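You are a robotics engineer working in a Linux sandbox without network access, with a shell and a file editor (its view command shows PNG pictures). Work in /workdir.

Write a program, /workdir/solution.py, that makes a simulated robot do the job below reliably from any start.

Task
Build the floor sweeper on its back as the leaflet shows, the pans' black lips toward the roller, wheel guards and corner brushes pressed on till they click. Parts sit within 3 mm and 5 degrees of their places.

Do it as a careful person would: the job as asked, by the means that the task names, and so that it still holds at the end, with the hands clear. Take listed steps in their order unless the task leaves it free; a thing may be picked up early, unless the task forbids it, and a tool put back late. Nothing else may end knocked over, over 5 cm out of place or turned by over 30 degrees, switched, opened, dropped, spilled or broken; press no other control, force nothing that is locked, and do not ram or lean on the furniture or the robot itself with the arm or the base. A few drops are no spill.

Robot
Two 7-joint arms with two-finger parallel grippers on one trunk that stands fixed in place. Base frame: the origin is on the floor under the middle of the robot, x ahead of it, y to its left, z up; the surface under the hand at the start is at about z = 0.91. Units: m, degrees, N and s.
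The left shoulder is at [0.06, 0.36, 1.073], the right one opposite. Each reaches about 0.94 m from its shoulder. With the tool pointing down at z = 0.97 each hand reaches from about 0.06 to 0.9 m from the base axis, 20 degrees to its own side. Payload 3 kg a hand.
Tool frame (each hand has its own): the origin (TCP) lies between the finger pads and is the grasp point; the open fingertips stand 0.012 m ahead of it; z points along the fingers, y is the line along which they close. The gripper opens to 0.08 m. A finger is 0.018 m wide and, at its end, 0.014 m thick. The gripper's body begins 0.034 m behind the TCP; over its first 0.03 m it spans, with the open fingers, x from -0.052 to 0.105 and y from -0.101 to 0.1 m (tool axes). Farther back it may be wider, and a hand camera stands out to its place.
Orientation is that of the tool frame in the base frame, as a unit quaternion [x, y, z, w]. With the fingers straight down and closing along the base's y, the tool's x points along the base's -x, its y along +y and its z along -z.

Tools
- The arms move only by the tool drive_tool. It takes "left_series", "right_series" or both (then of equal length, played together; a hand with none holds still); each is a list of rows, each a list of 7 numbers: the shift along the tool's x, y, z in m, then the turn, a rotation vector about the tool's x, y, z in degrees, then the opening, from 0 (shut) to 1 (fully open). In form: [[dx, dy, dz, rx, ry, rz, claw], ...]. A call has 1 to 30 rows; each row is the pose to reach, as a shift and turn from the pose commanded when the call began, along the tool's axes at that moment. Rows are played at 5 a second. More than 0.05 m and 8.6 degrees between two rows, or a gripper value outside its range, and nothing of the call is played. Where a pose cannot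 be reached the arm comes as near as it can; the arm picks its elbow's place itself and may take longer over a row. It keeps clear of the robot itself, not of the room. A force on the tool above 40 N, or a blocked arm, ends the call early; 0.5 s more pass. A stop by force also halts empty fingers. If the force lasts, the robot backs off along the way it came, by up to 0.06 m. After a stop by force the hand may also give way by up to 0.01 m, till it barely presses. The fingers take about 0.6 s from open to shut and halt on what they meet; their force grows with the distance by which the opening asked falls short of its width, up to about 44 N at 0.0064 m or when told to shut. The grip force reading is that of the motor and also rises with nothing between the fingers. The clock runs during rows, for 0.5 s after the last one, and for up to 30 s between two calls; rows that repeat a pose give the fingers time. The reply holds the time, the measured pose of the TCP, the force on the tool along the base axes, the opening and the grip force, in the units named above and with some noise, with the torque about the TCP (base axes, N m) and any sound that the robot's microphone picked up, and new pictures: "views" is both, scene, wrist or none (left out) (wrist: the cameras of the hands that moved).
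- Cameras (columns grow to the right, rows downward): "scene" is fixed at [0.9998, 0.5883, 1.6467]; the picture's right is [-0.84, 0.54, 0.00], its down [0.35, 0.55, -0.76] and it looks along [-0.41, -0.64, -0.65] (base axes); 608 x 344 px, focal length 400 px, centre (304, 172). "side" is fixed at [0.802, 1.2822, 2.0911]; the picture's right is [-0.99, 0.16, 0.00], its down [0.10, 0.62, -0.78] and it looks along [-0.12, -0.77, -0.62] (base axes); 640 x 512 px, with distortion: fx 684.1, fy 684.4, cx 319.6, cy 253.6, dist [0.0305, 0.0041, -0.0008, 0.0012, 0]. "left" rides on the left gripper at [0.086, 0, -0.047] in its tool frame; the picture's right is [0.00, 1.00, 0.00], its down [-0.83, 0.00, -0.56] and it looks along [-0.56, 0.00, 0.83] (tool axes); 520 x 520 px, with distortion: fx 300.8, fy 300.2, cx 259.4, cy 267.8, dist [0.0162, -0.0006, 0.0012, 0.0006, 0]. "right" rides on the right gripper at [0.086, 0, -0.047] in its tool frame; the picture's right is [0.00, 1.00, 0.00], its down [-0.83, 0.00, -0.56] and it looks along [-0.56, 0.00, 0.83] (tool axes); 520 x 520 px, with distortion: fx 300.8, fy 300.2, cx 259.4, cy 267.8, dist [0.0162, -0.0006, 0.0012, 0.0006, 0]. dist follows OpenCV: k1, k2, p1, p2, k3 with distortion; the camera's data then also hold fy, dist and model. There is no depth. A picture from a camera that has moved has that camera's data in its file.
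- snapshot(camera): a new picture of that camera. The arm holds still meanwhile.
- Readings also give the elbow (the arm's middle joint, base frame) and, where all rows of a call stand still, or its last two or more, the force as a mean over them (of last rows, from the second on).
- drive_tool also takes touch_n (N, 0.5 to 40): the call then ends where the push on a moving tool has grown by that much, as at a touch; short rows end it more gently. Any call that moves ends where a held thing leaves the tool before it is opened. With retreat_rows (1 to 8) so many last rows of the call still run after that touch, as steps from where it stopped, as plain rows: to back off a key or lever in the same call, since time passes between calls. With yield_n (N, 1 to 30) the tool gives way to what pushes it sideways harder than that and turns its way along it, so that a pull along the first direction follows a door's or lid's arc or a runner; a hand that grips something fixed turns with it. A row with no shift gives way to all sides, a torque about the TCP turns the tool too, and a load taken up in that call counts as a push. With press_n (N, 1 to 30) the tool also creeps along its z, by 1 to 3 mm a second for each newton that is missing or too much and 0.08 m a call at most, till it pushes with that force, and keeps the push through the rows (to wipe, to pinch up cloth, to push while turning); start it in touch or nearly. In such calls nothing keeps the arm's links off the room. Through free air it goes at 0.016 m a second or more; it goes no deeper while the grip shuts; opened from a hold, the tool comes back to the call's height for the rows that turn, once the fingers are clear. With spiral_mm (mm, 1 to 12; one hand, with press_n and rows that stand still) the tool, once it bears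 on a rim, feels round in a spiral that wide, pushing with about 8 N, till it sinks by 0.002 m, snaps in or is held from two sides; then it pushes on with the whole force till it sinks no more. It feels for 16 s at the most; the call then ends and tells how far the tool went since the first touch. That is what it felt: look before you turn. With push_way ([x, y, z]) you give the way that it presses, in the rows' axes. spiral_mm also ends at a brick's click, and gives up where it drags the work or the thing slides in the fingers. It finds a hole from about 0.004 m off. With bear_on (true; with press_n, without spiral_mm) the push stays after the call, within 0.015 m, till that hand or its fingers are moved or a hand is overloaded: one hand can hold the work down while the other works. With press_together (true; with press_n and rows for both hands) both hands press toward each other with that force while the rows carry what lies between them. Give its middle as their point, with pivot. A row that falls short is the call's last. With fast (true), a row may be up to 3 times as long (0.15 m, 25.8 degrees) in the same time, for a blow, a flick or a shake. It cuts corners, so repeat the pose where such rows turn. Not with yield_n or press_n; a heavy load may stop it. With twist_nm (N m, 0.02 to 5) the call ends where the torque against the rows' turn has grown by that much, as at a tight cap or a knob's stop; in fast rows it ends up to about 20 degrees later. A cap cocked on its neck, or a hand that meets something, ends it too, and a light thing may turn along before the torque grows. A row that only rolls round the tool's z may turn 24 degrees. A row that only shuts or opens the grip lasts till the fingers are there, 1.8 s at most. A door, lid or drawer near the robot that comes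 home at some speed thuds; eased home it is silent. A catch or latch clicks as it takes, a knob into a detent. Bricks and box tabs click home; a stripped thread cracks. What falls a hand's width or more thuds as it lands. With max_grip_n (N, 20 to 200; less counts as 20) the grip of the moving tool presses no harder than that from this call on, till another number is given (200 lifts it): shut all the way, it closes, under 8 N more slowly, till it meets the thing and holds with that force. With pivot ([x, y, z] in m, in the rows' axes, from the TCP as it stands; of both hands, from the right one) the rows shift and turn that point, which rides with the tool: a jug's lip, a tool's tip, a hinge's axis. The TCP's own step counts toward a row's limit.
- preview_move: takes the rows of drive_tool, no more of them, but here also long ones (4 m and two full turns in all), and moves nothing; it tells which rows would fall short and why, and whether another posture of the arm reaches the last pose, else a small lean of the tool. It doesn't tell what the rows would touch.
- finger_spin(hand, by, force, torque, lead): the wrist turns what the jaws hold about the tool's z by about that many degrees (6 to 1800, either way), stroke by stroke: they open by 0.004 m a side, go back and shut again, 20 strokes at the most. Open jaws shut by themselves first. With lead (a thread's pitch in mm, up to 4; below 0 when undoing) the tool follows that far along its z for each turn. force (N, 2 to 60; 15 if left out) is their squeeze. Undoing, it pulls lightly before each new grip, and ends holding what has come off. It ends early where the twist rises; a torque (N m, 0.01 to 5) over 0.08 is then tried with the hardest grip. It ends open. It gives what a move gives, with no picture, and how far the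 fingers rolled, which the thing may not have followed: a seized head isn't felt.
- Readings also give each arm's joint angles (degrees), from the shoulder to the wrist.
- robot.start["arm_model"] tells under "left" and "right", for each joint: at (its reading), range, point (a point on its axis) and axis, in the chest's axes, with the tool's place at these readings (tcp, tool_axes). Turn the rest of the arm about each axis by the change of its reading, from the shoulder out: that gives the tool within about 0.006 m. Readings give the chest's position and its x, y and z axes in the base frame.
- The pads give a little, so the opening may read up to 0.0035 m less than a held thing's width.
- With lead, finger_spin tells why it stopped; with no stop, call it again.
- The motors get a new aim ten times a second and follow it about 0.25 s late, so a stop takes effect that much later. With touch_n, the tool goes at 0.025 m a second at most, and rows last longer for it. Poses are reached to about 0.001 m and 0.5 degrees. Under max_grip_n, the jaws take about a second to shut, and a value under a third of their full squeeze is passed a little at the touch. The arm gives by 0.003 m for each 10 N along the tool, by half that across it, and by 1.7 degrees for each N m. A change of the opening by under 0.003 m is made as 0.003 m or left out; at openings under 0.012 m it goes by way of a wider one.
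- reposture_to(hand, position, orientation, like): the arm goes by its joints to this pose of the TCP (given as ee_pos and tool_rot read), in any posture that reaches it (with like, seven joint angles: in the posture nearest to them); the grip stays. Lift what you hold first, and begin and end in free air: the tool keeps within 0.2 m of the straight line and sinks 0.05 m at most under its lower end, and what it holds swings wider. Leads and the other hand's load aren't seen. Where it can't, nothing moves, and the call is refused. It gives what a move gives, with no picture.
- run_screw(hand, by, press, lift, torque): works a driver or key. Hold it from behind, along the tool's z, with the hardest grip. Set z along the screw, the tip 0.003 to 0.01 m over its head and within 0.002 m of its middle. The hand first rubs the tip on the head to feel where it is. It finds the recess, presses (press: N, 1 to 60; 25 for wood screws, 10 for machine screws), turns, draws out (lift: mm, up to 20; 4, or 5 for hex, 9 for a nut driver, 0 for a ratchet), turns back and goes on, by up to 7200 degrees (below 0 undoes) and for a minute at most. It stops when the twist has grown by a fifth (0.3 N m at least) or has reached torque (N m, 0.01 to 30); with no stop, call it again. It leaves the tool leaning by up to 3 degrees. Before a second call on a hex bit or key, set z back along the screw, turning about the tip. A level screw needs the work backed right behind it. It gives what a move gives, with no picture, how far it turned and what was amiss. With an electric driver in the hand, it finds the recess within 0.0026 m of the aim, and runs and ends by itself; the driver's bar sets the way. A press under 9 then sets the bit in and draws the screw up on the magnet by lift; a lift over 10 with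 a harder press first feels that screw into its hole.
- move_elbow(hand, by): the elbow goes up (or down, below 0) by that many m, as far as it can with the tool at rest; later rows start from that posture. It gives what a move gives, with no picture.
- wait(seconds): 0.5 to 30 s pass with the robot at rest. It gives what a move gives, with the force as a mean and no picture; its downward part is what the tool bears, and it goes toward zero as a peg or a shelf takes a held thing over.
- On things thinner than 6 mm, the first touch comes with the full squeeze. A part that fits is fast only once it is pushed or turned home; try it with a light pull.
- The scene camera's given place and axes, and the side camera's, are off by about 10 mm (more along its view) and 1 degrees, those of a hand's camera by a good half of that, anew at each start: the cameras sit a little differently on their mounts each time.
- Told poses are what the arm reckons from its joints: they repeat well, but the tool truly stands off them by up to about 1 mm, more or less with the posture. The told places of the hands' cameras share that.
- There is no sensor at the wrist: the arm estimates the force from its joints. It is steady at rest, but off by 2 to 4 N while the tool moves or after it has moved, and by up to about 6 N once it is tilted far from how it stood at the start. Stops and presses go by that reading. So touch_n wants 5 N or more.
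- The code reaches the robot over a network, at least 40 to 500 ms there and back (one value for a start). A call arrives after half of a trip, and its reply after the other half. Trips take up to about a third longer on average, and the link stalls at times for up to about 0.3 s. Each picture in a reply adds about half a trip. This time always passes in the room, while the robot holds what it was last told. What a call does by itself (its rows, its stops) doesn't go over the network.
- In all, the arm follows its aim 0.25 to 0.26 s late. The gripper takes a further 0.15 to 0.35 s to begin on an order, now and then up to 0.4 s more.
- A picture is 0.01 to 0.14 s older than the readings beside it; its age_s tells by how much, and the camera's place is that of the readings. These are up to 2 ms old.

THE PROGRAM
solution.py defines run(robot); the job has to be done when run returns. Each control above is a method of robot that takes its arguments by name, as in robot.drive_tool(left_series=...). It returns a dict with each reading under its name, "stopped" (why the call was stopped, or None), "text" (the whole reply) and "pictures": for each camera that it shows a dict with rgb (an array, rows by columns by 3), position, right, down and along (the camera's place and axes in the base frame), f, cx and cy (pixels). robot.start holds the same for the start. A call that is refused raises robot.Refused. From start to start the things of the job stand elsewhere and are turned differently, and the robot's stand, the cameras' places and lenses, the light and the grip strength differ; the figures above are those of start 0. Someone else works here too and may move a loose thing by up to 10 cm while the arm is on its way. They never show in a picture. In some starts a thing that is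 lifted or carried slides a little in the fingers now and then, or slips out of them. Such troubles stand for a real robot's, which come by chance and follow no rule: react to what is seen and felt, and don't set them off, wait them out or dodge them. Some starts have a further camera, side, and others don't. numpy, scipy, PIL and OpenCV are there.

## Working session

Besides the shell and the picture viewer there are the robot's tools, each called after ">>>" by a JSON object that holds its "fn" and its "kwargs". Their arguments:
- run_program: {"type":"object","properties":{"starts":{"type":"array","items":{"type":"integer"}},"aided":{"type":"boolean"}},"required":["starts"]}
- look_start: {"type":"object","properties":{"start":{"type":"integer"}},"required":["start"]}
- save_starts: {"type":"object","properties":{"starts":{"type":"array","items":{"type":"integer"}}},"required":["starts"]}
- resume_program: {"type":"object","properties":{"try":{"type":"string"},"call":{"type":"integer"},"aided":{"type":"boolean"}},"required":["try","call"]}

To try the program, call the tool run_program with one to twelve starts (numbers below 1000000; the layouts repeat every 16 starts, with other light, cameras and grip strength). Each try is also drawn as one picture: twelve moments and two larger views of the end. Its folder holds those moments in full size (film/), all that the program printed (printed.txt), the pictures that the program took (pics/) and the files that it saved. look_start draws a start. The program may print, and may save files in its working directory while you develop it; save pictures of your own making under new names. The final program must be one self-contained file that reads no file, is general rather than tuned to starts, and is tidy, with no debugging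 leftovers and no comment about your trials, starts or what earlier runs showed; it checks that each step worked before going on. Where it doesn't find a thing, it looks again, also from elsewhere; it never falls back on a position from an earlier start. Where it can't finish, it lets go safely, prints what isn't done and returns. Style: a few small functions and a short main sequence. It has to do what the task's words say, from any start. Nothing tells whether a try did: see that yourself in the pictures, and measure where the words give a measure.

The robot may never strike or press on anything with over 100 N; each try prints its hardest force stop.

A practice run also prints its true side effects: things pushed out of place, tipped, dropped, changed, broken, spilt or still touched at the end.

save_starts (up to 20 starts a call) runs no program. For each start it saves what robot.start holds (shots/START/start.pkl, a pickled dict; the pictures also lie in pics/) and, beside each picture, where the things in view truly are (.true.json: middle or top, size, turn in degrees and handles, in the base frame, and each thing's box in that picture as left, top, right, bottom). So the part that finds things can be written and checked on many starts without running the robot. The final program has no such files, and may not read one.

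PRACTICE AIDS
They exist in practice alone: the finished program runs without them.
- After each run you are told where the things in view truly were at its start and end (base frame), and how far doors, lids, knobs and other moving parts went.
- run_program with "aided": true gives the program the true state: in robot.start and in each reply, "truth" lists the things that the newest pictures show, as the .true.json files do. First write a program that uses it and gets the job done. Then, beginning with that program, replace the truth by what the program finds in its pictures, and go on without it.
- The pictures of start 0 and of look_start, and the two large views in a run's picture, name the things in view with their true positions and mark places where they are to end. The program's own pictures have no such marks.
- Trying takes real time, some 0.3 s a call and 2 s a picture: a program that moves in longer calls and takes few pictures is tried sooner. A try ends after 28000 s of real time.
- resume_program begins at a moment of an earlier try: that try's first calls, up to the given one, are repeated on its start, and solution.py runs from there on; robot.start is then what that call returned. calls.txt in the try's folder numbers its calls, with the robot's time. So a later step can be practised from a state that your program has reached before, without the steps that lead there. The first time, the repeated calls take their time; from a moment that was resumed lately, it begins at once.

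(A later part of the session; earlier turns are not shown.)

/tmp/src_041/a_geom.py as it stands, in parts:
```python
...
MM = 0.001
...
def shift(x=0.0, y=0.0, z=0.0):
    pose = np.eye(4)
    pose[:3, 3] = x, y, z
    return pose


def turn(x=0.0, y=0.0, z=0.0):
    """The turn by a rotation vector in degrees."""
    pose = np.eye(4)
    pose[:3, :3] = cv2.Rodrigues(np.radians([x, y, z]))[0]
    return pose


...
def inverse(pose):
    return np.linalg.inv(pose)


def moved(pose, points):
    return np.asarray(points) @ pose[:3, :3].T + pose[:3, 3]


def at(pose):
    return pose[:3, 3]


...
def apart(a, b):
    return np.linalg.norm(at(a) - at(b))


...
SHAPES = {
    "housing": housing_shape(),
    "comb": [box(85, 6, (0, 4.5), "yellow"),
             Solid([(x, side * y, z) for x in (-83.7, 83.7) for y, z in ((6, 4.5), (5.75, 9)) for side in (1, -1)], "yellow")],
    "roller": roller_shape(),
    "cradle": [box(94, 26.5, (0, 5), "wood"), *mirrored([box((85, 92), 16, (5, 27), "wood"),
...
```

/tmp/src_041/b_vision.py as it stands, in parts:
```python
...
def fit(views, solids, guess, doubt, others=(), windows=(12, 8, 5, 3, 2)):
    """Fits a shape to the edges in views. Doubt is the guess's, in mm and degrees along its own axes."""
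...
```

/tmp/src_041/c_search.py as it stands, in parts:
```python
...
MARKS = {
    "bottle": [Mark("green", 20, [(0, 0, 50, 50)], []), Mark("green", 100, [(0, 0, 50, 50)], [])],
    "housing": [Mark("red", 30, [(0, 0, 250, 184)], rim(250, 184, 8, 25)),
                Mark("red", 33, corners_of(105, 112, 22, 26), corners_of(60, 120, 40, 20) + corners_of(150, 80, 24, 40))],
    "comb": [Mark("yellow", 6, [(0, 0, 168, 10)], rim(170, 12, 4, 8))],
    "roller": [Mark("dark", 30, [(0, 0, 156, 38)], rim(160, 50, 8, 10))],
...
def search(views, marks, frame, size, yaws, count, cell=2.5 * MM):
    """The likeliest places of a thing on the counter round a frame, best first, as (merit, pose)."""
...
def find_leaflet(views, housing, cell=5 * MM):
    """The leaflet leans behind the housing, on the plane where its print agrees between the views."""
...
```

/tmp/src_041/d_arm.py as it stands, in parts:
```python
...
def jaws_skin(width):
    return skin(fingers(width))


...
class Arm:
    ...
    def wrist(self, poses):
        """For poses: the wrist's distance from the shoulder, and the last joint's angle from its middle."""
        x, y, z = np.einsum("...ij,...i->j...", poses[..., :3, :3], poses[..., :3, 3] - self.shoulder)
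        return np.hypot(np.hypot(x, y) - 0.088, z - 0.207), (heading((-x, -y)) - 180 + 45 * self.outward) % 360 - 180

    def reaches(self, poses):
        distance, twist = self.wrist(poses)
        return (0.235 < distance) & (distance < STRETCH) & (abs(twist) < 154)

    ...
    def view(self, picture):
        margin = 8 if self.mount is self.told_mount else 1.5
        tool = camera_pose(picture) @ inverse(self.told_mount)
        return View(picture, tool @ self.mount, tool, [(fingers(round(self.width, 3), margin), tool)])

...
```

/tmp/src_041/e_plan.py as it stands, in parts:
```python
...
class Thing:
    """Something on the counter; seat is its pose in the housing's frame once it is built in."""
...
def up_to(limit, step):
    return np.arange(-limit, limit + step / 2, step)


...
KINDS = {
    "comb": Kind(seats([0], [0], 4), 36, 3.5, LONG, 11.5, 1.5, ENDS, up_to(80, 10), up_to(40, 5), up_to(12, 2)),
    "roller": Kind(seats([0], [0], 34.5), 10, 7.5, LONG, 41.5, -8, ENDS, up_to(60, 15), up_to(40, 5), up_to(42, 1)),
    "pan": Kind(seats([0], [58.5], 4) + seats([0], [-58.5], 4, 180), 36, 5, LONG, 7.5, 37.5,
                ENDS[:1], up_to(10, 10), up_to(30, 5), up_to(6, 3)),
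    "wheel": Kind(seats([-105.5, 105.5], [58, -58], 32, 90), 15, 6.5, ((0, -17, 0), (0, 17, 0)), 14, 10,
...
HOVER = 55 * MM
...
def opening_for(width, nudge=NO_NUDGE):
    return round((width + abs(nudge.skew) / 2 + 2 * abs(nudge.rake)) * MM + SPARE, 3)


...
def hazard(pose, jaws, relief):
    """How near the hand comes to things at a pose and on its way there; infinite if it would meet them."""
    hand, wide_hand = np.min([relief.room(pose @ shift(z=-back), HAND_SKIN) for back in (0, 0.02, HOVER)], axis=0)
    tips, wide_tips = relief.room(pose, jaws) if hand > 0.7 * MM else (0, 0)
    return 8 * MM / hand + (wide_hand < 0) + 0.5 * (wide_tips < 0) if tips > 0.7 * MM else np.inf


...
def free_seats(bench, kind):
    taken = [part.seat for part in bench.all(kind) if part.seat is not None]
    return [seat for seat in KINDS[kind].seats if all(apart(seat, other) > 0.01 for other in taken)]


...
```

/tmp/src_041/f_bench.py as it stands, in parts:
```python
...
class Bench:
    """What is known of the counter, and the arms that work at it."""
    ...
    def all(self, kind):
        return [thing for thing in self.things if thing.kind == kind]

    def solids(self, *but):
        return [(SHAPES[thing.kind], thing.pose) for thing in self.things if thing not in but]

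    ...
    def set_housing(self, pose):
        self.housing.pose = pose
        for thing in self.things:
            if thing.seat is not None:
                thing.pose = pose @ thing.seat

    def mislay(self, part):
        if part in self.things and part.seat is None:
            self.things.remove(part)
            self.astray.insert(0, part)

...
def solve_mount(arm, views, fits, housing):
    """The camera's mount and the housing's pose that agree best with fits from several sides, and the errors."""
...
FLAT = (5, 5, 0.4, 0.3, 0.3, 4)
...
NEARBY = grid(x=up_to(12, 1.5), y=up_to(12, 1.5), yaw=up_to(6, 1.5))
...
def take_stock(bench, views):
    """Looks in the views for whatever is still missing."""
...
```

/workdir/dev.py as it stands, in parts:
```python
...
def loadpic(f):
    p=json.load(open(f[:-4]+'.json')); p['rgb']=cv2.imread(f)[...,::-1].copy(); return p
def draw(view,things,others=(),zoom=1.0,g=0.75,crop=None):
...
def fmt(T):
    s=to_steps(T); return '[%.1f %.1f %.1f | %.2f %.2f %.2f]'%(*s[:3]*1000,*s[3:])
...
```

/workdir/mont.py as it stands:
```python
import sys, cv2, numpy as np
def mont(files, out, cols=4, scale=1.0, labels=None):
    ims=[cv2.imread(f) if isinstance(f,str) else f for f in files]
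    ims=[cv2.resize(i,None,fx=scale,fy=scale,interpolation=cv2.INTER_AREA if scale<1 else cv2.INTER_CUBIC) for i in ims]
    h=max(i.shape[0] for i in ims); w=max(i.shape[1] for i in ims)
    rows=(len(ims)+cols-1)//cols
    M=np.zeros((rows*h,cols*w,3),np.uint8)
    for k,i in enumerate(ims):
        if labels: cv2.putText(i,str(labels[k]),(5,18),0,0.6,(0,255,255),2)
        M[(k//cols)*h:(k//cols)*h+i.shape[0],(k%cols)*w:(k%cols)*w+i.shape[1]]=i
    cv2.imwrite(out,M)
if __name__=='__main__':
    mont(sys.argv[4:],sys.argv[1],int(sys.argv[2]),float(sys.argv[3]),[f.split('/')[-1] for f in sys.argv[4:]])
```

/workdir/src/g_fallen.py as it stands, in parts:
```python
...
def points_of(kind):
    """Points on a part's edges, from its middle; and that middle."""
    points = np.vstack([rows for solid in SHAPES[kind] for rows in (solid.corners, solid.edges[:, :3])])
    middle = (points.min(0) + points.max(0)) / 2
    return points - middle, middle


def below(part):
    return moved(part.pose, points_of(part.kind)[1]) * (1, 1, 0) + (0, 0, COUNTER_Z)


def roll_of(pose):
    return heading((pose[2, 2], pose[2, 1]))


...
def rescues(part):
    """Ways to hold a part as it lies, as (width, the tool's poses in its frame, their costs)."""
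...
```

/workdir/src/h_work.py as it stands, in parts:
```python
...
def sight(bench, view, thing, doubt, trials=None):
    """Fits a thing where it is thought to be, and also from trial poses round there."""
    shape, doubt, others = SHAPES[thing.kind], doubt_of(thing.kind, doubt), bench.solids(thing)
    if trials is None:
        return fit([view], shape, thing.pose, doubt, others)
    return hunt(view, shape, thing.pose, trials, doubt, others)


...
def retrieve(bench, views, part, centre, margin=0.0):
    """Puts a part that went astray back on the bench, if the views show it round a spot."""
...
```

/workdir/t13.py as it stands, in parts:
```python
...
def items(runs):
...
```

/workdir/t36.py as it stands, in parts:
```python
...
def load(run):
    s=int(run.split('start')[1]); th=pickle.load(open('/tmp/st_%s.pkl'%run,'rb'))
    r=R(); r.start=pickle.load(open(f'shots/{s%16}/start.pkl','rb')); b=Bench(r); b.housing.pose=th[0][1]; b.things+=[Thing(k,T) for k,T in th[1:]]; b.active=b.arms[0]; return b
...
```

```bash
cd /workdir; ls runs/041_start182/pics | grep png | head -45 | tr '\n' ' '; python3 - <<'E'
import json,glob
for f in sorted(glob.glob('runs/041_start182/pics/0[0-9][0-9]_*.json'))[:42]:
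    d=json.load(open(f)); print(f.split('/')[-1], d['position'], d['along'])
E
cat shots/6/pics/000_scene.true.json | head -c 1500; cat src/b_vision.py
```

```text
000_left.png 000_right.png 000_scene.png 000_side.png 003_scene.png 007_left.png 010_left.png 012_left.png 016_left.png 018_left.png 021_left.png 023_left.png 025_left.png 028_left.png 030_left.png 032_left.png 035_left.png 041_right.png 045_right.png 049_right.png 052_right.png 054_right.png 057_right.png 059_right.png 061_right.png 064_right.png 066_right.png 069_right.png 075_left.png 080_left.png 083_left.png 090_left.png 094_left.png 097_left.png 103_left.png 106_left.png 113_left.png 116_left.png 119_left.png 121_left.png 123_left.png 125_left.png 129_left.png 131_left.png 134_left.png 000_left.json [0.4018, 0.2169, 1.2139] [0.5612, 0.0007, -0.8277]
000_right.json [0.5371, -0.2353, 1.2549] [0.5618, 0.0007, -0.8273]
000_scene.json [0.7702, 0.7499, 1.7482] [-0.0458, -0.6546, -0.7546]
000_side.json [0.0902, -0.2153, 1.7305] [0.602, 0.2695, -0.7516]
003_scene.json [0.7702, 0.7499, 1.7482] [-0.0458, -0.6546, -0.7546]
007_left.json [0.6083, 0.1646, 1.1084] [0.5091, -0.5597, -0.654]
010_left.json [0.7333, 0.1204, 1.1468] [-0.1295, -0.392, -0.9108]
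012_left.json [0.7725, 0.0845, 1.1467] [-0.3786, -0.1519, -0.913]
016_left.json [0.5878, 0.1016, 1.1169] [0.6612, -0.2159, -0.7185]
018_left.json [0.6842, 0.0051, 1.1467] [0.1938, 0.3626, -0.9116]
021_left.json [0.7018, 0.1724, 1.0778] [0.6062, -0.6634, -0.4385]
023_left.json [0.6131, 0.0904, 1.0777] [0.6069, -0.6627, -0.4388]
025_left.json [0.5245, 0.0103, 1.0773] [0.6102, -0.6629, -0.4339]
028_left.json [0.7386, 0.3117, 1.1266] [0.5654, -0.0403, -0.8239]
030_left.json [0.7489, 0.2392, 1.0956] [0.7968, -0.1326, -0.5894]
032_left.json [0.7871, 0.1715, 1.078] [0.8705, -0.2239, -0.4383]
035_left.json [0.5869, 0.1773, 1.153] [0.2339, -0.0806, -0.969]
041_right.json [0.6214, 0.1715, 1.1095] [0.5103, -0.5574, -0.6549]
045_right.json [0.776, 0.082, 1.1473] [-0.3777, -0.1549, -0.9129]
049_right.json [0.5913, 0.0993, 1.1171] [0.6661, -0.2081, -0.7163]
052_right.json [0.5498, 0.0224, 1.0999] [0.793, 0.1774, -0.5829]
054_right.json [0.632, -0.0187, 1.1256] [0.4641, 0.4255, -0.7768]
057_right.json [0.7348, -0.1067, 1.1123] [0.6503, 0.2498, -0.7174]
059_right.json [0.4836, -0.0228, 1.154] [0.1953, 0.1514, -0.969]
061_right.json [0.38, -0.1166, 1.1532] [0.1978, 0.1532, -0.9682]
064_right.json [0.4764, -0.2195, 1.1542] [0.2299, 0.0797, -0.9699]
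066_right.json [0.5579, -0.3319, 1.1413] [0.4109, 0.0234, -0.9113]
069_right.json [0.6478, -0.1705, 1.1537] [0.2338, 0.0797, -0.969]
075_left.json [0.9214, 0.2212, 1.0493] [-0.1917, -0.283, -0.9397]
080_left.json [0.9337, 0.2262, 1.0705] [-0.1916, -0.2833, -0.9397]
083_left.json [0.7466, 0.0792, 1.0709] [-0.2414, -0.2163, -0.946]
090_left.json [0.7366, 0.0714, 1.0504] [-0.2394, -0.2245, -0.9446]
094_left.json [0.7909, 0.1943, 1.0952] [0.7889, -0.1716, -0.5901]
097_left.json [0.9193, 0.1961, 1.0523] [0.1091, -0.5369, -0.8366]
{"time_s": 0.0, "things": [{"name": "red sweeper housing", "centre": [0.723, 0.059, 0.934], "size": [0.25, 0.254, 0.049], "yaw": -138.0, "tilt": 0, "foot_top_z": [0.91, 0.959], "box": [227, 139, 344, 233]}, {"name": "yellow comb", "centre": [0.915, 0.2, 0.914], "size": [0.17, 0.012, 0.009], "yaw": -141.0, "tilt": 0, "foot_top_z": [0.91, 0.919], "box": [204, 220, 252, 272]}, {"name": "brush roller", "centre": [0.966, 0.158, 0.94], "size": [0.189, 0.042, 0.042], "yaw": -132.0, "tilt": 11, "foot_top_z": [0.916, 0.964], "box": [179, 202, 229, 262]}, {"name": "grey dust pan", "centre": [0.79, 0.347, 0.934], "size": [0.17, 0.057, 0.048], "yaw": -140.0, "tilt": 0, "foot_top_z": [0.91, 0.958], "box": [260, 245, 322, 322]}, {"name": "grey dust pan", "centre": [0.884, 0.283, 0.934], "size": [0.17, 0.057, 0.048], "yaw": -129.0, "tilt": 0, "foot_top_z": [0.91, 0.958], "box": [217, 232, 273, 308]}, {"name": "sweeper wheel", "centre": [0.418, -0.097, 0.942], "size": [0.038, 0.048, 0.048], "yaw": -142.0, "tilt": 11, "foot_top_z": [0.914, 0.97], "box": [357, 116, 372, 129]}, {"name": "sweeper wheel", "centre": [0.465, -0.157, 0.942], "size": [0.038, 0.048, 0.048], "yaw": -142.0, "tilt": 11, "foot_top_z": [0.914, 0.97], "box": [338, 108, 352, 120]}, {"name": "sweeper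 wheel", "centre": [0.511, -0.217, 0.942], "size": [0.038, 0.048, 0.048], "yaw": -142.0, "tilt": 11, "foot_top_z": [0.914, 0.97], "box": [319, 99, 332, 111]}, {"name": "sweeper wheel", "centre": [0.558, -0.277, 0.942], "size": [0.

# ---------------------------------------------------------------- pictures

# Mixes of red, green and blue that are higher on a material than beside it.
SIGNATURES = {"red": (1, -1, 0), "yellow": (0, 1, -1), "blue": (-1, 0, 1), "wood": (1, 0, -1),
              "black": (-0.33, -0.33, -0.33), "bristle": (-0.2, -0.2, -0.6)}
# The same for one material in front of another.
PAIR_SIGNATURES = {("pin", "red"): (-1, 1, 0), ("tyre", "red"): (-1, 1, 0), ("hub", "red"): (-1, 1, 0),
                   ("steel", "red"): (-1, 1, 0), ("grey", "red"): (-1, 1, 0), ("black", "red"): (-1, 0.3, 0),
                   ("yellow", "red"): (-0.5, 1, -0.5), ("wood", "red"): (-0.6, 1, -0.2), ("bristle", "red"): (-1, 1, 0),
                   ("black", "wood"): (-1, 0, 0.3), ("bristle", "black"): (0.33, 0.33, 0.33),
                   ("tyre", "wood"): (-1, 0, 1), ("pin", "wood"): (-1, 0, 1), ("steel", "wood"): (-1, 0, 1),
                   ("hub", "tyre"): (1, 0, -0.5), ("tyre", "hub"): (-1, 0, 0.5), ("bristle", "blue"): (1, 0, -1),
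                   ("grey", "black"): (0.33, 0.33, 0.33), ("tyre", "black"): (0.33, 0.33, 0.33)}
UNSURE = {"grey", "tyre", "hub", "steel"}

# Edges in a shape's own frame: points on them, their ways along and outward, and their signatures.
Outline = namedtuple("Outline", "points along outward signatures")
Fit = namedtuple("Fit", "pose score")


def camera_pose(picture):
    pose = shift(*picture["position"])
    pose[:3, :3] = Rotation.from_matrix(np.column_stack([picture[k] for k in ("right", "down", "along")])).as_matrix()
    return pose


def blurred(image, width):
    return cv2.GaussianBlur(image, (0, 0), width)


def balanced(rgb):
    """The picture, scaled so that the counter is a neutral grey of about 1."""
    image = rgb.astype(np.float32)
    pixels = image[::4, ::4].reshape(-1, 3)
    pixels = pixels[(np.ptp(pixels, axis=1) < 0.3 * pixels.max(1)) & (pixels.max(1) < 250)]
    bright = pixels[pixels.sum(1) >= np.percentile(pixels.sum(1), 70)]
    return image / np.median(bright, axis=0)


class View:
    """A picture with its camera. For a hand camera, tool is the hand's pose and blind what hides things."""

    def __init__(self, picture, camera, tool=None, blind=()):
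        self.picture, self.camera, self.tool, self.blind = picture, camera, tool, list(blind)
        self.focal = np.array([picture["f"], picture.get("fy", picture["f"])])
        self.centre = np.array([picture["cx"], picture["cy"]])
        self.dist = np.array(picture.get("dist", np.zeros(5)))
        self.image = blurred(balanced(picture["rgb"]), 0.8)
        self.size = np.array(self.image.shape[1::-1])

    def clear(self):
        """A map of where the fingers hide nothing."""
        clear = np.ones(self.image.shape[:2], np.uint8)
        for solids, pose in self.blind:
            for solid in solids:
                cv2.fillConvexPoly(clear, cv2.convexHull(self.project(moved(pose, solid.corners))[0].astype(np.int32)), 0)
        return clear

    def project(self, points):
        """The pixels of points, and which of them lie in the picture."""
        local = moved(inverse(self.camera), points)
        x, y = np.moveaxis(np.clip(local[..., :2] / np.maximum(local[..., 2:], 0.005), -3, 3), -1, 0)
        k1, k2, p1, p2, k3 = self.dist
        rr = x * x + y * y
        bulge = 1 + rr * (k1 + rr * (k2 + rr * k3))
        pixels = self.centre + self.focal * np.stack([x * bulge + 2 * p1 * x * y + p2 * (rr + 2 * x * x),
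                                                      y * bulge + 2 * p2 * x * y + p1 * (rr + 2 * y * y)], -1)
        return pixels, (local[..., 2] > 0.01) & (rr < 3) & ((pixels > 5) & (pixels < self.size - 6)).all(-1)


def sample(image, pixels):
    return cv2.remap(image, pixels.astype(np.float32), None, cv2.INTER_LINEAR, borderMode=cv2.BORDER_REPLICATE)


def first_hits(eye, points, things):
    """For rays from the eye through points: the distance and the material of what they meet first."""
    reach, material = np.full(len(points), np.inf), np.full(len(points), "", object)
    for solids, pose in things:
        local_eye, rays = moved(inverse(pose), eye), unit(points - eye) @ pose[:3, :3]
        for solid in solids:
            entry = solid.entry(local_eye, rays)
            material[entry < reach] = solid.material
            reach = np.minimum(reach, entry)
    return reach, material


def signature(front, behind):
    """The colour mix that falls across an edge, then 1 if it may as well rise; None if there is no edge."""
    if (front, behind) in PAIR_SIGNATURES:
        return (*PAIR_SIGNATURES[front, behind], 0)
    if front in SIGNATURES and front != behind:
        return (*SIGNATURES[front], 0)
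    if front in UNSURE:
        return 0.33, 0.33, 0.33, 1
    return None


def outline(view, solids, pose, others):
    """The edges of a shape that the view should show."""
    edges = np.vstack([solid.edges for solid in solids])
    front = np.repeat([solid.material for solid in solids], [len(solid.edges) for solid in solids])
    points, along, normal_a, normal_b = np.split(edges, 4, axis=1)
    sight = points - moved(inverse(pose), at(view.camera))
    faces_a, faces_b = (normal_a * sight).sum(1) < 0, (normal_b * sight).sum(1) < 0
    crease = faces_a & faces_b & (((normal_a * normal_b).sum(1) < 0.1) & (front == "grey"))
    keep = ((faces_a != faces_b) | crease) & view.project(moved(pose, points))[1]
    points, along, sight, front, crease = points[keep], along[keep], sight[keep], front[keep], crease[keep]
    outward = unit(np.cross(along, sight))
    outward *= np.sign((outward * (normal_a + normal_b)[keep]).sum(1))[:, None]
    distance = np.linalg.norm(sight, axis=1)
    beside = points + outward * (1.5 * distance / view.focal[0])[:, None]
    reach, material = first_hits(at(view.camera), moved(pose, np.r_[points, beside]),
                                 [(solids, pose), *others, *view.blind])
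    (reach_on, reach_beside), behind = np.split(reach, 2), material[len(points):]
    signatures = [signature(a, b) for a, b in zip(front, behind)]
    flush = (front == behind) & ~crease & (reach_beside < distance + 3 * MM)
    keep = (reach_on > distance - 0.7 * MM) & (reach_beside > distance - 4 * MM) & (behind != "vague") & ~flush
    keep &= np.array([s is not None for s in signatures], bool)
    return Outline(points[keep], along[keep], outward[keep], np.array([s for s, k in zip(signatures, keep) if k]).reshape(-1, 4))


def in_picture(view, edges, pose):
    """The pixels of edges at a pose, and the ways along them and out across them."""
    pixels, ahead, beside = (view.project(moved(pose, edges.points + way * 0.1 * MM))[0]
                             for way in (0, edges.along, edges.outward))
    along = unit(ahead - pixels)
    across = along[:, ::-1] * [1, -1]
    return pixels, along, across * np.sign((across * (beside - pixels)).sum(1))[:, None]


def contrast(inner, outer, signatures):
    """How far the colour falls from inside an edge to outside it, in the way that is expected there."""
    fall = ((inner - outer) * signatures[..., :3]).sum(-1)
    return np.where(signatures[..., 3] > 0, abs(fall), fall)


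def differ(inner, outer, signatures):
    """How surely the broad colours on the two sides of edges differ as expected, and not by shading alone."""
    mix = signatures[..., :3] - signatures[..., :3].mean(-1, keepdims=True)
    a, b = ((colour * mix).sum(-1) / (colour.sum(-1) + 0.3) for colour in (inner, outer))
    hue = ramp((a - b + 0.015) / (np.maximum(abs(a), abs(b)) + 0.015), 0.3, 0.5)
    return hue * ramp(contrast(inner, outer, signatures) / (inner + outer + 0.3).mean(-1), 0, 0.02)


def share(found, edges):
    """The share of the edges that were found, where those along y weigh as much as all others."""
    weights = np.c_[edges.along[:, 1] ** 2, 1 - edges.along[:, 1] ** 2]
    return np.sqrt(((found @ weights + 0.15) / (weights.sum(0) + 0.5)).prod(-1))


def find_edges(view, edges, pose, window):
    """Looks across each expected edge: the pixel found, the way across it, and how clear it is."""
    pixels, along, across = in_picture(view, edges, pose)
    steps = np.arange(-window - 7, window + 8)
    line = pixels[:, None] + steps[None, :, None] * across[:, None]
    colours = sum(sample(view.image, line + k * along[:, None]) for k in (-1.5, 0, 1.5)) / 3
    broad, signatures = uniform_filter1d(colours, 5, axis=1), edges.signatures[:, None]
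    fall = contrast(colours[:, 5:-7], colours[:, 7:-5], signatures)
    clarity = fall[:, 1:-1] / (colours[:, 7:-7].mean(2) + 0.15)
    clarity = np.clip(clarity, 0, 0.4) * (fall[:, 1:-1] >= np.maximum(fall[:, :-2], fall[:, 2:]))
    real = differ(broad[:, 3:-11], broad[:, 11:-3], signatures)
    rows, best = np.arange(len(pixels)), (real * np.sqrt(clarity) * np.exp(-(steps[7:-7] / (window + 1)) ** 2)).argmax(1)
    before, top, after = fall[rows, best], fall[rows, best + 1], fall[rows, best + 2]
    offset = best - window + np.clip(0.5 * (before - after) / np.minimum(before - 2 * top + after, -1e-6), -1, 1)
    return pixels + offset[:, None] * across, across, (real * ramp(clarity, 0.02, 0.08))[rows, best]


def misses(view, edges, pose, found, across):
    """How many pixels the edges that were found lie from those at a pose, and how a step of the pose moves these."""
    relative = inverse(view.camera) @ pose
    local = moved(relative, edges.points)
    pull = np.c_[across, -(across * local[:, :2]).sum(1) / local[:, 2]] * view.focal[0] / local[:, 2:] @ relative[:3, :3]
    miss = ((found - view.project(moved(pose, edges.points))[0]) * across).sum(1)
    return miss, np.c_[pull, np.radians(np.cross(edges.points, pull))]


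def joined(rows):
    return [np.concatenate(column) for column in zip(*rows)]


def fit(views, solids, guess, doubt, others=(), windows=(12, 8, 5, 3, 2)):
    """Fits a shape to the edges in views. Doubt is the guess's, in mm and degrees along its own axes."""
    pose, doubt = guess, np.r_[np.array(doubt[:3]) * MM, doubt[3:]]
    for window in windows:
        seen = [(view, edges) for view in views if len((edges := outline(view, solids, pose, others)).points) >= 8]
        if not seen:
            return Fit(guess, 0.0)
        found = [find_edges(view, edges, pose, window) for view, edges in seen]
        clarity = joined(found)[2]
        for scale in (window, window / 2, window / 4, window / 4):
            miss, slopes = joined(misses(*entry, pose, *lines[:2]) for entry, lines in zip(seen, found))
            weight = clarity / (1 + (miss / scale) ** 2) ** 2 / (1 + scale)
            normal = slopes.T @ (slopes * weight[:, None]) + np.diag(doubt ** -2)
            back = to_steps(inverse(pose) @ guess) / doubt ** 2
            pose = pose @ from_steps(np.linalg.solve(normal, slopes.T @ (weight * miss) + back))
    return Fit(pose, share(clarity * (abs(miss) < 1.5), Outline(*joined(edges for _, edges in seen))))


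def grid(x=(0,), y=(0,), z=(0,), roll=(0,), pitch=(0,), yaw=(0,)):
    """All poses that these shifts in mm and turns in degrees combine to."""
    steps = np.array(list(itertools.product(x, y, z, roll, pitch, yaw)), float)
    poses = np.tile(np.eye(4), (len(steps), 1, 1))
    poses[:, :3, :3], poses[:, :3, 3] = Rotation.from_rotvec(steps[:, 3:], degrees=True).as_matrix(), steps[:, :3] * MM
    return poses


def rate(view, solids, guess, trials, others=(), count=150):
    """For trial poses round a guess: about what share of a shape's edges the view shows, and where these lie."""
    edges = outline(view, solids, guess, others)
    if len(edges.points) < 8:
        return np.zeros(len(trials)), np.zeros((len(trials), 1))
    edges = Outline(*(rows[::len(rows) // count + 1] for rows in edges))
    across = in_picture(view, edges, guess)[2]

    def rate_some(poses):
        pixels, inside = view.project(edges.points @ poses[:, :3, :3].swapaxes(1, 2) + poses[:, None, :3, 3])
        inner, outer = (sample(view.image, pixels + side * across) for side in (-3, 3))
        clarity = ramp(contrast(inner, outer, edges.signatures) / (inner + outer + 0.3).mean(2), 0.015, 0.06)
        return share(inside * clarity * differ(inner, outer, edges.signatures), edges), (pixels * across).sum(2)

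    return joined(rate_some(trials[k:k + 100]) for k in range(0, len(trials), 100))


def hunt(view, solids, guess, trials, doubt, others=(), count=3):
    """Fits a shape from a guess, and from those trial poses round it at which the view shows most of its edges."""
    fits = [fit([view], solids, guess, doubt, others, (8, 5, 3, 2))]
    merits, offsets = rate(view, solids, guess, trials, others)
    for _ in range(count):
        best = merits.argmax()
        if merits[best] > 0:
            fits.append(fit([view], solids, trials[best], doubt, others, (6, 4, 3, 2)))
            merits[((offsets - offsets[best]) ** 2).mean(1) < 16] = 0
    return max(fits, key=lambda found: found.score)
```

```bash
cd /workdir; cat > t70.py <<'E'
# offline state of start 182 before the last brush, from the pictures of run 041
from dev import *
import dev; dev.note=lambda *a: None
D='runs/041_start182/pics/'
P=lambda n: loadpic(glob.glob(D+'%03d_*.png'%n)[0])
st=pickle.load(open('shots/6/start.pkl','rb'))
class R: start=st
b=Bench(R); arms={a.side:a for a in b.arms}
H0=shift(0.723,0.059,0.91)@turn(z=-138)
H0=H0 if H0[:2,1]@at(H0)[:2]>0 else H0@turn(z=180)
shape=SHAPES['housing']
for side,ns in (('left',(7,10,12,16,18)),('right',(41,45,49,52,54))):
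    arm=arms[side]; views=[arm.view(P(n)) for n in ns]; H=H0
    g=[search([v],MARKS['housing'],H,(0.22,0.22),up_to(8,2),1,4*MM)[0][1] for v in views]
    fits=[fit([v],shape,q,(10,10,10,1.5,1.5,3),windows=(20,14,10,6,3,2)) for v,q in zip(views,g)]
    for _ in range(2):
        good=[k for k in range(len(fits)) if fits[k].score>0.75*max(f.score for f in fits)]
        arm.mount,H,err=solve_mount(arm,[views[k] for k in good],[fits[k] for k in good],H)
        views=[arm.view(v.picture) for v in views]; fits=[fit([v],shape,H,(3,3,3,1,1,1),windows=(8,5,3,2)) for v in views]
    print(side,fmt(inverse(arm.told_mount)@arm.mount),fmt(H),err.round(2),[round(f.score,2) for f in fits])
b.set_housing(H)
lv=[arms['left'].view(P(n)) for n in (21,23,25)]
b.things.append(Thing('leaflet',find_leaflet(lv,H)))
m,pose=search(lv,MARKS['bottle'],H@shift(y=0.25),(0.55,0.25),[0],1,5*MM)[0]; print(m)
if m>0.4: b.things.append(Thing('bottle',pose))
views=[arms['left'].view(P(n)) for n in (7,10,12,16,18,21,23,25,28,30,32,35)]+[arms['right'].view(P(n)) for n in (41,45,49,52,54,57,59,61,64,66,69)]
take_stock(b,views)
for k in ('comb','roller','pan','wheel','guard'):
    for p,s in zip(b.all(k),KINDS[k].seats): p.seat=s; p.clicked=True
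b.set_housing(H)
print([(t.kind,fmt(inverse(b.housing.pose)@t.pose)) for t in b.things])
far=min(KINDS['brush'].seats,key=lambda s:np.linalg.norm(at(H@s)[:2]-(0.868,0.045)))
a=arms['left']; a.width=0.035
v=a.view(P(346)); last=min(b.all('brush'),key=lambda p:apart(p.pose,v.tool))
for p,s in zip([p for p in b.all('brush') if p is not last],[s for s in KINDS['brush'].seats if s is not far]): p.seat=s; p.clicked=True
b.set_housing(H); f=sight(b,a.view(P(358)),b.housing,FLAT,H@NEARBY); print(f.score,fmt(f.pose)); b.set_housing(f.pose)
pickle.dump(dict(mounts={s:inverse(a.told_mount)@a.mount for s,a in arms.items()},things=[(t.kind,t.pose,t.seat,t.clicked) for t in b.things]),open('/workdir/state182.pkl','wb'))
S=b.housing.pose@far; print('seat',fmt(S),'last',fmt(last.pose))
for n in (342,344,346,351,355,358,361,368,371,373,375):
    v=a.view(P(n)); f=sight(b,v,b.housing,FLAT)
    print(n,'tool',fmt(v.tool),'rel seat',fmt(inverse(S)@v.tool),'hs %.2f'%f.score,fmt(inverse(S)@f.pose@far))
v=a.view(P(368)); print('let go at',fmt(inverse(S)@v.tool@shift(z=HOVER)), a.wrist(v.tool), a.wrist(v.tool@shift(z=HOVER)))
v=a.view(P(346)); f=sight(b,v,last,FLAT,last.pose@NEARBY); print(f.score, fmt(inverse(f.pose)@v.tool@shift(z=HOVER)))
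E
python3 t70.py
```

```text
left [4.0 7.9 6.0 | 0.52 0.33 -0.78] [723.2 58.7 910.0 | -0.00 -0.00 -137.60] [0.21 0.24 0.21 0.15 0.21] [np.float64(0.86), np.float64(0.88), np.float64(0.9), np.float64(0.89), np.float64(0.92)]
right [1.7 3.4 1.9 | -0.04 0.54 0.00] [722.7 58.1 910.0 | -0.00 -0.00 -137.80] [0.24 0.18 0.13 0.17 0.15] [np.float64(0.9), np.float64(0.92), np.float64(0.91), np.float64(0.86), np.float64(0.92)]
0.69033766
[('housing', '[-0.0 -0.0 0.0 | 0.00 0.00 0.00]'), ('leaflet', '[55.0 176.9 0.0 | 0.00 0.00 2.00]'), ('bottle', '[-280.0 245.0 0.0 | 0.00 0.00 0.00]'), ('rack', '[338.9 24.9 0.2 | -0.15 -0.08 85.36]'), ('wheel', '[-105.5 58.0 32.0 | 0.00 0.00 90.00]'), ('wheel', '[-105.5 -58.0 32.0 | 0.00 0.00 90.00]'), ('wheel', '[105.5 58.0 32.0 | 0.00 0.00 90.00]'), ('wheel', '[105.5 -58.0 32.0 | 0.00 0.00 90.00]'), ('cradle', '[-247.5 89.8 0.0 | 0.00 0.05 5.54]'), ('roller', '[-0.0 -0.0 34.5 | 0.00 0.00 0.00]'), ('guard', '[-105.5 -0.0 40.0 | 0.00 0.00 0.00]'), ('guard', '[105.5 -0.0 40.0 | 0.00 0.00 0.00]'), ('pan', '[-0.0 58.5 4.0 | 0.00 0.00 0.00]'), ('pan', '[-0.0 -58.5 4.0 | 0.00 0.00 180.00]'), ('comb', '[-0.0 -0.0 4.0 | 0.00 0.00 0.00]'), ('brush', '[182.7 126.7 0.0 | 0.00 0.00 -96.00]'), ('brush', '[252.0 80.7 0.0 | -0.00 -0.01 -96.00]'), ('brush', '[43.4 -176.0 0.0 | 0.01 0.01 -91.50]'), ('brush', '[244.3 144.7 -0.0 | 0.00 0.00 -85.50]')]
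0.3336551525088682 [725.0 56.5 910.3 | 0.01 -0.10 -137.35]
seat [880.1 43.1 942.4 | 0.01 -0.10 -137.35] last [639.0 -213.2 910.0 | -0.00 0.00 136.70]
342 tool [613.2 -220.4 982.2 | -168.20 -24.52 -44.94] rel seat [374.9 13.0 39.6 | -34.00 -146.73 -9.08] hs 0.42 [3.7 2.1 0.0 | -0.01 0.02 -0.77]
344 tool [611.5 -226.5 980.7 | -169.38 -20.31 -45.21] rel seat [380.3 16.4 38.1 | -37.75 -145.95 -9.97] hs 0.00 [0.0 0.0 -0.0 | -0.00 0.00 0.00]
346 tool [612.8 -223.2 980.9 | -168.75 -22.43 -45.84] rel seat [377.1 14.8 38.3 | -35.75 -145.94 -9.92] hs 0.44 [3.6 2.4 -0.0 | -0.01 0.02 -0.88]
351 tool [637.1 -221.0 1007.3 | -167.09 -26.99 -44.99] rel seat [357.7 29.7 64.7 | -31.66 -146.90 -8.26] hs 0.50 [1.5 1.5 -0.0 | -0.02 0.01 -0.12]
355 tool [884.7 46.4 1008.4 | 167.13 -25.48 45.04] rel seat [-5.6 0.7 66.0 | -76.36 -132.26 -21.17] hs 0.01 [0.8 1.2 -0.0 | -0.00 -0.00 -0.40]
358 tool [735.3 56.9 1080.2 | 23.57 -168.19 1.89] rel seat [97.2 -108.1 137.9 | 171.97 -40.80 15.33] hs 0.47 [-4.1 -0.1 0.1 | 0.05 -0.04 0.06]
361 tool [882.7 45.1 1008.4 | 167.17 -25.19 45.30] rel seat [-3.2 0.3 66.0 | -76.05 -132.23 -21.16] hs 0.06 [-4.7 2.2 -0.1 | -0.01 -0.01 0.60]
368 tool [852.5 50.2 1015.6 | 167.43 -25.40 45.59] rel seat [15.5 -23.9 73.2 | -76.08 -131.98 -20.75] hs 0.07 [1.3 6.1 -0.0 | 0.00 -0.02 -3.16]
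371 tool [732.1 54.1 1079.4 | 23.07 -168.64 1.77] rel seat [101.5 -108.2 137.1 | 171.94 -41.39 14.76] hs 0.25 [8.4 -10.1 -0.1 | 0.04 0.04 -0.29]
373 tool [794.5 70.4 1079.7 | 29.33 157.78 -5.16] rel seat [44.5 -77.9 137.4 | -142.54 88.59 24.79] hs 0.89 [6.9 -10.0 -0.2 | -0.03 -0.03 -0.55]
375 tool [716.7 54.9 1079.3 | -36.02 -166.37 -3.13] rel seat [112.3 -119.2 137.1 | 144.99 -96.12 12.68] hs 0.24 [-2.2 -10.0 -0.3 | -0.12 0.06 -0.29]
let go at [1.6 0.3 25.8 | -76.08 -131.98 -20.75] (np.float64(0.6745077378826847), np.float64(-130.10020233689346)) (np.float64(0.6985838482339926), np.float64(-130.10020233689346))
0.49968280141927635 [-2.8 2.0 23.4 | 74.29 -132.80 19.85]
```

```bash
cd /workdir; cat > st182.py <<'E'
from dev import *
import dev; dev.note=lambda *a: None
D='runs/041_start182/pics/'
P=lambda n: loadpic(glob.glob(D+'%03d_*.png'%n)[0])
st=pickle.load(open('shots/6/start.pkl','rb'))
class R: start=st
b=Bench(R); arms={a.side:a for a in b.arms}; S=pickle.load(open('state182.pkl','rb'))
for s,a in arms.items(): a.mount=a.told_mount@S['mounts'][s]; a.width=0.04
b.things=[Thing(*t) for t in S['things']]; b.housing=b.things[0]; b.active=arms['left']
V=lambda n: arms[glob.glob(D+'%03d_*.png'%n)[0].split('_')[-1][:-4]].view(P(n))
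E
cat > t71.py <<'E'
from st182 import *
f=sight(b,V(373),b.housing,FLAT,b.housing.pose@NEARBY); H1=f.pose; print(f.score,fmt(H1))
H0=shift(0.7232,0.0587,0.91)@turn(z=-137.6)
print('H1 rel H0',fmt(inverse(H0)@H1))
ims=[]
for n in sorted(int(f.split('/')[-1][:3]) for f in glob.glob(D+'*_*.png')):
    if n<240 or n>380: continue
    v=V(n); out=[]
    for H in (H0,H1):
        b.set_housing(H); f=sight(b,v,b.housing,FLAT); out.append('%.2f %s'%(f.score,fmt(inverse(H0)@f.pose)))
    print(n,*out)
E
python3 t71.py
```

```text
0.9314483708416179 [712.7 60.3 910.3 | 0.08 -0.11 -137.69]
H1 rel H0 [6.7 -8.3 0.3 | 0.10 0.03 -0.09]
240 0.00 [0.0 0.0 0.0 | 0.00 0.00 -0.00] 0.00 [6.7 -8.3 0.3 | 0.10 0.03 -0.09]
242 0.51 [-1.1 -0.2 -0.0 | -0.00 0.00 0.23] 0.02 [6.7 -8.3 0.3 | 0.10 0.03 -0.09]
248 0.61 [1.1 -0.4 0.1 | -0.02 -0.02 0.94] 0.05 [3.3 -8.4 0.2 | 0.10 0.03 -0.10]
255 0.00 [0.0 0.0 0.0 | 0.00 0.00 -0.00] 0.00 [6.7 -8.3 0.3 | 0.10 0.03 -0.09]
260 0.00 [0.0 0.0 0.0 | 0.00 0.00 -0.00] 0.00 [6.7 -8.3 0.3 | 0.10 0.03 -0.09]
264 0.75 [0.3 0.7 0.1 | -0.00 0.12 1.01] 0.64 [0.1 0.4 0.5 | 0.12 0.14 1.08]
269 0.80 [0.2 1.0 0.0 | -0.03 0.10 0.98] 0.68 [0.1 0.9 0.2 | 0.08 0.06 1.02]
276 0.58 [-6.3 2.2 -0.0 | 0.02 -0.05 0.91] 0.10 [6.7 0.8 0.3 | 0.05 0.03 0.05]
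282 0.09 [-0.0 1.8 0.0 | -0.01 -0.00 0.69] 0.08 [6.8 -1.2 0.3 | 0.08 0.02 -0.99]
284 0.41 [-0.0 1.6 0.0 | -0.01 -0.00 0.87] 0.12 [0.7 -3.1 0.3 | 0.07 -0.00 -0.10]
289 0.39 [0.1 1.8 0.1 | 0.07 0.02 0.84] 0.01 [6.7 -8.3 0.3 | 0.10 0.03 -0.09]
296 0.00 [0.0 0.0 0.0 | 0.00 0.00 -0.00] 0.00 [6.7 -8.3 0.3 | 0.10 0.03 -0.09]
302 0.00 [0.0 0.0 0.0 | 0.00 0.00 -0.00] 0.00 [6.7 -8.3 0.3 | 0.10 0.03 -0.09]
305 0.79 [-1.0 2.8 -0.0 | -0.03 -0.06 0.89] 0.58 [9.5 1.3 0.4 | 0.11 0.04 1.14]
311 0.76 [-1.6 3.1 0.0 | 0.02 -0.05 0.71] 0.46 [-1.5 1.6 0.4 | 0.14 -0.05 0.60]
319 0.69 [-1.7 3.1 0.0 | 0.00 -0.01 0.71] 0.03 [7.1 -8.3 0.3 | 0.10 0.03 -0.53]
324 0.69 [-2.9 2.0 -0.0 | -0.05 0.07 -0.11] 0.03 [7.0 -8.3 0.3 | 0.10 0.03 -0.44]
326 0.78 [-1.2 2.1 0.0 | 0.01 0.00 0.73] 0.02 [6.6 -8.3 0.3 | 0.10 0.02 0.08]
334 0.55 [-3.6 2.6 0.0 | -0.01 0.02 0.17] 0.02 [5.8 -8.3 0.3 | 0.10 0.02 1.00]
342 0.43 [2.8 2.3 -0.0 | -0.02 0.03 -0.01] 0.28 [6.6 -6.5 0.3 | 0.09 0.03 1.59]
344 0.00 [0.0 0.0 0.0 | 0.00 0.00 -0.00] 0.00 [6.7 -8.3 0.3 | 0.10 0.03 -0.09]
346 0.44 [2.5 2.4 -0.0 | -0.02 0.03 -0.12] 0.33 [7.7 -4.7 0.2 | 0.08 0.04 2.24]
351 0.43 [1.9 3.1 -0.0 | -0.03 0.02 0.58] 0.09 [6.3 -6.9 0.3 | 0.10 0.02 2.02]
355 0.02 [0.0 1.3 -0.0 | -0.01 -0.00 -1.40] 0.01 [6.7 -8.6 0.3 | 0.10 0.03 0.19]
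358 0.30 [-4.1 2.8 0.2 | 0.08 -0.08 0.33] 0.01 [4.0 -8.2 0.3 | 0.09 0.03 -1.89]
361 0.02 [0.1 1.8 -0.0 | -0.01 -0.00 -1.14] 0.01 [6.7 -8.3 0.3 | 0.10 0.03 -0.04]
368 0.63 [7.1 -7.0 0.0 | 0.03 0.03 0.20] 0.89 [7.2 -6.9 0.2 | 0.08 0.01 0.23]
371 0.43 [5.9 -7.7 0.0 | -0.01 0.06 -0.13] 0.70 [5.9 -7.7 0.1 | 0.08 0.08 -0.08]
373 0.91 [6.0 -7.9 -0.0 | -0.02 -0.04 -0.30] 0.97 [6.7 -8.3 0.3 | 0.10 0.02 -0.13]
375 0.24 [-2.6 -7.7 -0.0 | -0.04 0.04 -0.04] 0.61 [9.4 -7.7 0.0 | -0.00 0.05 -0.01]
377 0.91 [6.1 -7.6 -0.0 | 0.00 -0.02 -0.26] 0.96 [6.6 -7.8 0.3 | 0.12 0.03 -0.14]
379 0.72 [4.9 -8.1 -0.1 | -0.06 -0.05 -0.30] 0.77 [6.2 -8.2 0.2 | 0.08 0.00 -0.20]
```

```bash
cd /workdir; cat > solution.py <<'E'
def run(robot):
    print(robot.start["text"])
    t = robot.start.get("truth")
    print(t)
E
cat > t72.py <<'E'
from st182 import *
f=sight(b,V(373),b.housing,FLAT,b.housing.pose@NEARBY); b.set_housing(f.pose)
part=[p for p in b.all('brush') if p.seat is None][0]; part.lifted=True
far=free_seats(b,'brush')[0]; part.pose=b.housing.pose@far; b.mislay(part)
views=[V(n) for n in (377,379,381,384,386)]
t=time.time(); retrieve(b,views,part,below(part)); print(time.time()-t, part in b.things, fmt(inverse(b.housing.pose)@part.pose), roll_of(part.pose), moved(part.pose,points_of('brush')[1]))
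pickle.dump(dict(mounts=S['mounts'],things=[(t.kind,t.pose,t.seat,t.clicked) for t in b.things]),open('/workdir/state182b.pkl','wb'))
relief=b.relief(part)
for w,holds,costs in rescues(part):
    poses=part.pose@holds
    for a in b.arms:
        r=a.reaches(poses)&a.reaches(poses@shift(z=-0.01))
        hz=np.array([hazard(p,jaws_skin(opening_for(w)),relief) for p in poses])
        print(round(w,1),a.side,'reach',r.sum(),'free',np.isfinite(hz).sum(),'both',(r&np.isfinite(hz)).sum(),'of',len(poses),'min dist %.3f'%a.wrist(poses)[0].min())
cv2.imwrite('/tmp/a.png',np.hstack([draw(v,[(SHAPES['brush'],part.pose)],b.solids(part),1.0) for v in views[:3]]))
E
python3 t72.py; grep -n "brush\|leaflet\|def find_leaflet" src/a_geom.py src/c_search.py
```

```text
15.124268293380737 True [-114.5 144.2 12.4 | 6.06 -110.64 -128.14] 81.15784831395293 [0.903381   0.02382148 0.92477286]
35.9 left reach 0 free 0 both 0 of 78 min dist 0.795
35.9 right reach 0 free 0 both 0 of 78 min dist 0.948
36.0 left reach 0 free 0 both 0 of 78 min dist 0.753
36.0 right reach 0 free 0 both 0 of 78 min dist 0.863
36.0 left reach 0 free 1 both 0 of 78 min dist 0.728
36.0 right reach 0 free 1 both 0 of 78 min dist 0.785
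36.0 left reach 0 free 0 both 0 of 78 min dist 0.719
36.0 right reach 0 free 0 both 0 of 78 min dist 0.728
35.9 left reach 0 free 0 both 0 of 78 min dist 0.730
35.9 right reach 26 free 0 both 0 of 78 min dist 0.709
34.8 left reach 0 free 0 both 0 of 78 min dist 0.788
34.8 right reach 0 free 0 both 0 of 78 min dist 0.802
36.0 left reach 0 free 5 both 0 of 78 min dist 0.747
36.0 right reach 0 free 5 both 0 of 78 min dist 0.835
35.7 left reach 0 free 1 both 0 of 78 min dist 0.729
35.7 right reach 0 free 1 both 0 of 78 min dist 0.785
36.5 left reach 0 free 0 both 0 of 78 min dist 0.734
36.5 right reach 0 free 0 both 0 of 78 min dist 0.755
31.2 left reach 0 free 0 both 0 of 78 min dist 0.763
31.2 right reach 0 free 0 both 0 of 78 min dist 0.747
26.6 left reach 0 free 0 both 0 of 78 min dist 0.811
26.6 right reach 0 free 0 both 0 of 78 min dist 0.763
src/a_geom.py:1:"""Builds the floor sweeper: comb, roller, pans, wheels, wheel guards and corner brushes.
src/a_geom.py:200:    "brush": [lathe(2, [(0, 11.5), (1.5, 13), (9.5, 13)], "blue", sides=72),
src/a_geom.py:202:    "leaflet": [Solid([(x, y, z) for x in (-216, 216) for y, z in ((0, 0), (270 * LEAFLET_LEAN, 270), (170, 0))], "plain"),
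src/c_search.py:31:    "brush": [Mark("blue", 6, [(0, 0, 26, 26)], rim(34, 34, 4, 6)), Mark("tuft", 22, [(0, 0, 26, 26)], rim(40, 40, 4, 6))],
src/c_search.py:101:def find_leaflet(views, housing, cell=5 * MM):
src/c_search.py:102:    """The leaflet leans behind the housing, on the plane where its print agrees between the views."""
```

>>> {"fn": "resume_program", "kwargs": {"try": "041_start182", "call": 324}}

```text
start 182: the program ran to its end; ended at 740 s after 0 calls; force stops 0; side effects: sw corner3 is still touched; picture: runs/042_start182/film.png
truly, at the start (base frame, m): red sweeper housing middle [0.723, 0.059, 0.934], turned -138.0 degrees; yellow comb middle [0.915, 0.2, 0.914], turned -141.0 degrees; brush roller middle [0.966, 0.158, 0.94], turned -132.0 degrees; grey dust pan middle [0.79, 0.347, 0.934], turned -140.0 degrees; grey dust pan middle [0.884, 0.283, 0.934], turned -129.0 degrees; sweeper wheel middle [0.418, -0.097, 0.942], turned -142.0 degrees; sweeper wheel middle [0.465, -0.157, 0.942], turned -142.0 degrees; sweeper wheel middle [0.511, -0.217, 0.942], turned -142.0 degrees; sweeper wheel middle [0.558, -0.277, 0.942], turned -142.0 degrees; black wheel guard middle [0.576, -0.044, 0.917], turned -132.0 degrees; black wheel guard middle [0.47, -0.037, 0.917], turned -137.0 degrees; corner brush middle [0.572, 0.159, 0.922], turned -77.0 degrees; corner brush middle [0.59, -0.166, 0.922], turned 40.0 degrees; corner brush middle [0.674, -0.155, 0.922], turned 51.0 degrees; corner brush middle [0.639, -0.213, 0.922], turned 44.0 degrees; wheel rack middle [0.488, -0.188, 0.928], turned -142.0 degrees
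truly, at the end (base frame, m): red sweeper housing middle [0.727, 0.059, 0.934], turned -138.0 degrees; yellow comb middle [0.728, 0.059, 0.918], turned -137.0 degrees; brush roller middle [0.727, 0.059, 0.945], turned -138.0 degrees; grey dust pan middle [0.689, 0.102, 0.938], turned 42.0 degrees; grey dust pan middle [0.767, 0.016, 0.938], turned -138.0 degrees; sweeper wheel middle [0.766, 0.173, 0.942], turned -137.0 degrees; sweeper wheel middle [0.611, 0.031, 0.942], turned -138.0 degrees; sweeper wheel middle [0.689, -0.055, 0.942], turned -137.0 degrees; sweeper wheel middle [0.845, 0.087, 0.942], turned -137.0 degrees; black wheel guard middle [0.805, 0.13, 0.957], turned -138.0 degrees; black wheel guard middle [0.65, -0.013, 0.957], turned -138.0 degrees; corner brush middle [0.572, 0.073, 0.954], turned -77.0 degrees; corner brush middle [0.727, 0.214, 0.954], turned 95.0 degrees; corner brush middle [0.727, -0.097, 0.954], turned 57.0 degrees; corner brush middle [0.889, 0.041, 0.964], turned 8.0 degrees; roller rest middle [0.966, 0.158, 0.927], turned -133.0 degrees
truly, parts that move: top sink unit drawer slides from 0 (shut) to 475 (open) mm: 0 at the start, 0 to 0 on the way, 0 at the end
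clock: 740.4
left_ee_pos: [0.8807, 0.0433, 0.9757]
left_tool_rot: [0.954, -0.144, 0.26, 0.043]
left_contact_force: [1.7, 0.0, 1.6]
left_torque: [0.02, 0.2, 0.03]
left_width: 0.0346
left_grip_force: 29.0
left_joint angles: [9.5, 59.8, 22.2, 52.8, -28.2, 40.5, -164.4]
left_elbow: [0.3618, 0.278, 1.1659]
right_ee_pos: [0.1689, -0.6599, 1.0953]
right_tool_rot: [0.575, 0.818, -0.001, -0.002]
right_contact_force: [-1.4, 1.5, 0.4]
right_torque: [0.09, -0.03, -0.1]
right_width: 0.08
right_grip_force: 0.1
right_joint angles: [-65.5, -43.5, -3.9, 153.8, -3.1, 69.7, 3.0]
right_elbow: [-0.0111, -0.219, 1.359]
left joints allow a turn about the tool's z of: [50.0, -310.0]
chest position: [-0.0001, -0.0, 1.0731]
chest axes: [[1.0, 0.0, 0.0], [0.0, 1.0, 0.0], [0.0, 0.0, 1.0]]
stopped in row 14 (left hand): the force on the tool changed by as much as was asked; the commanded pose now lies on the row's line, as far along as the tool got
None
```

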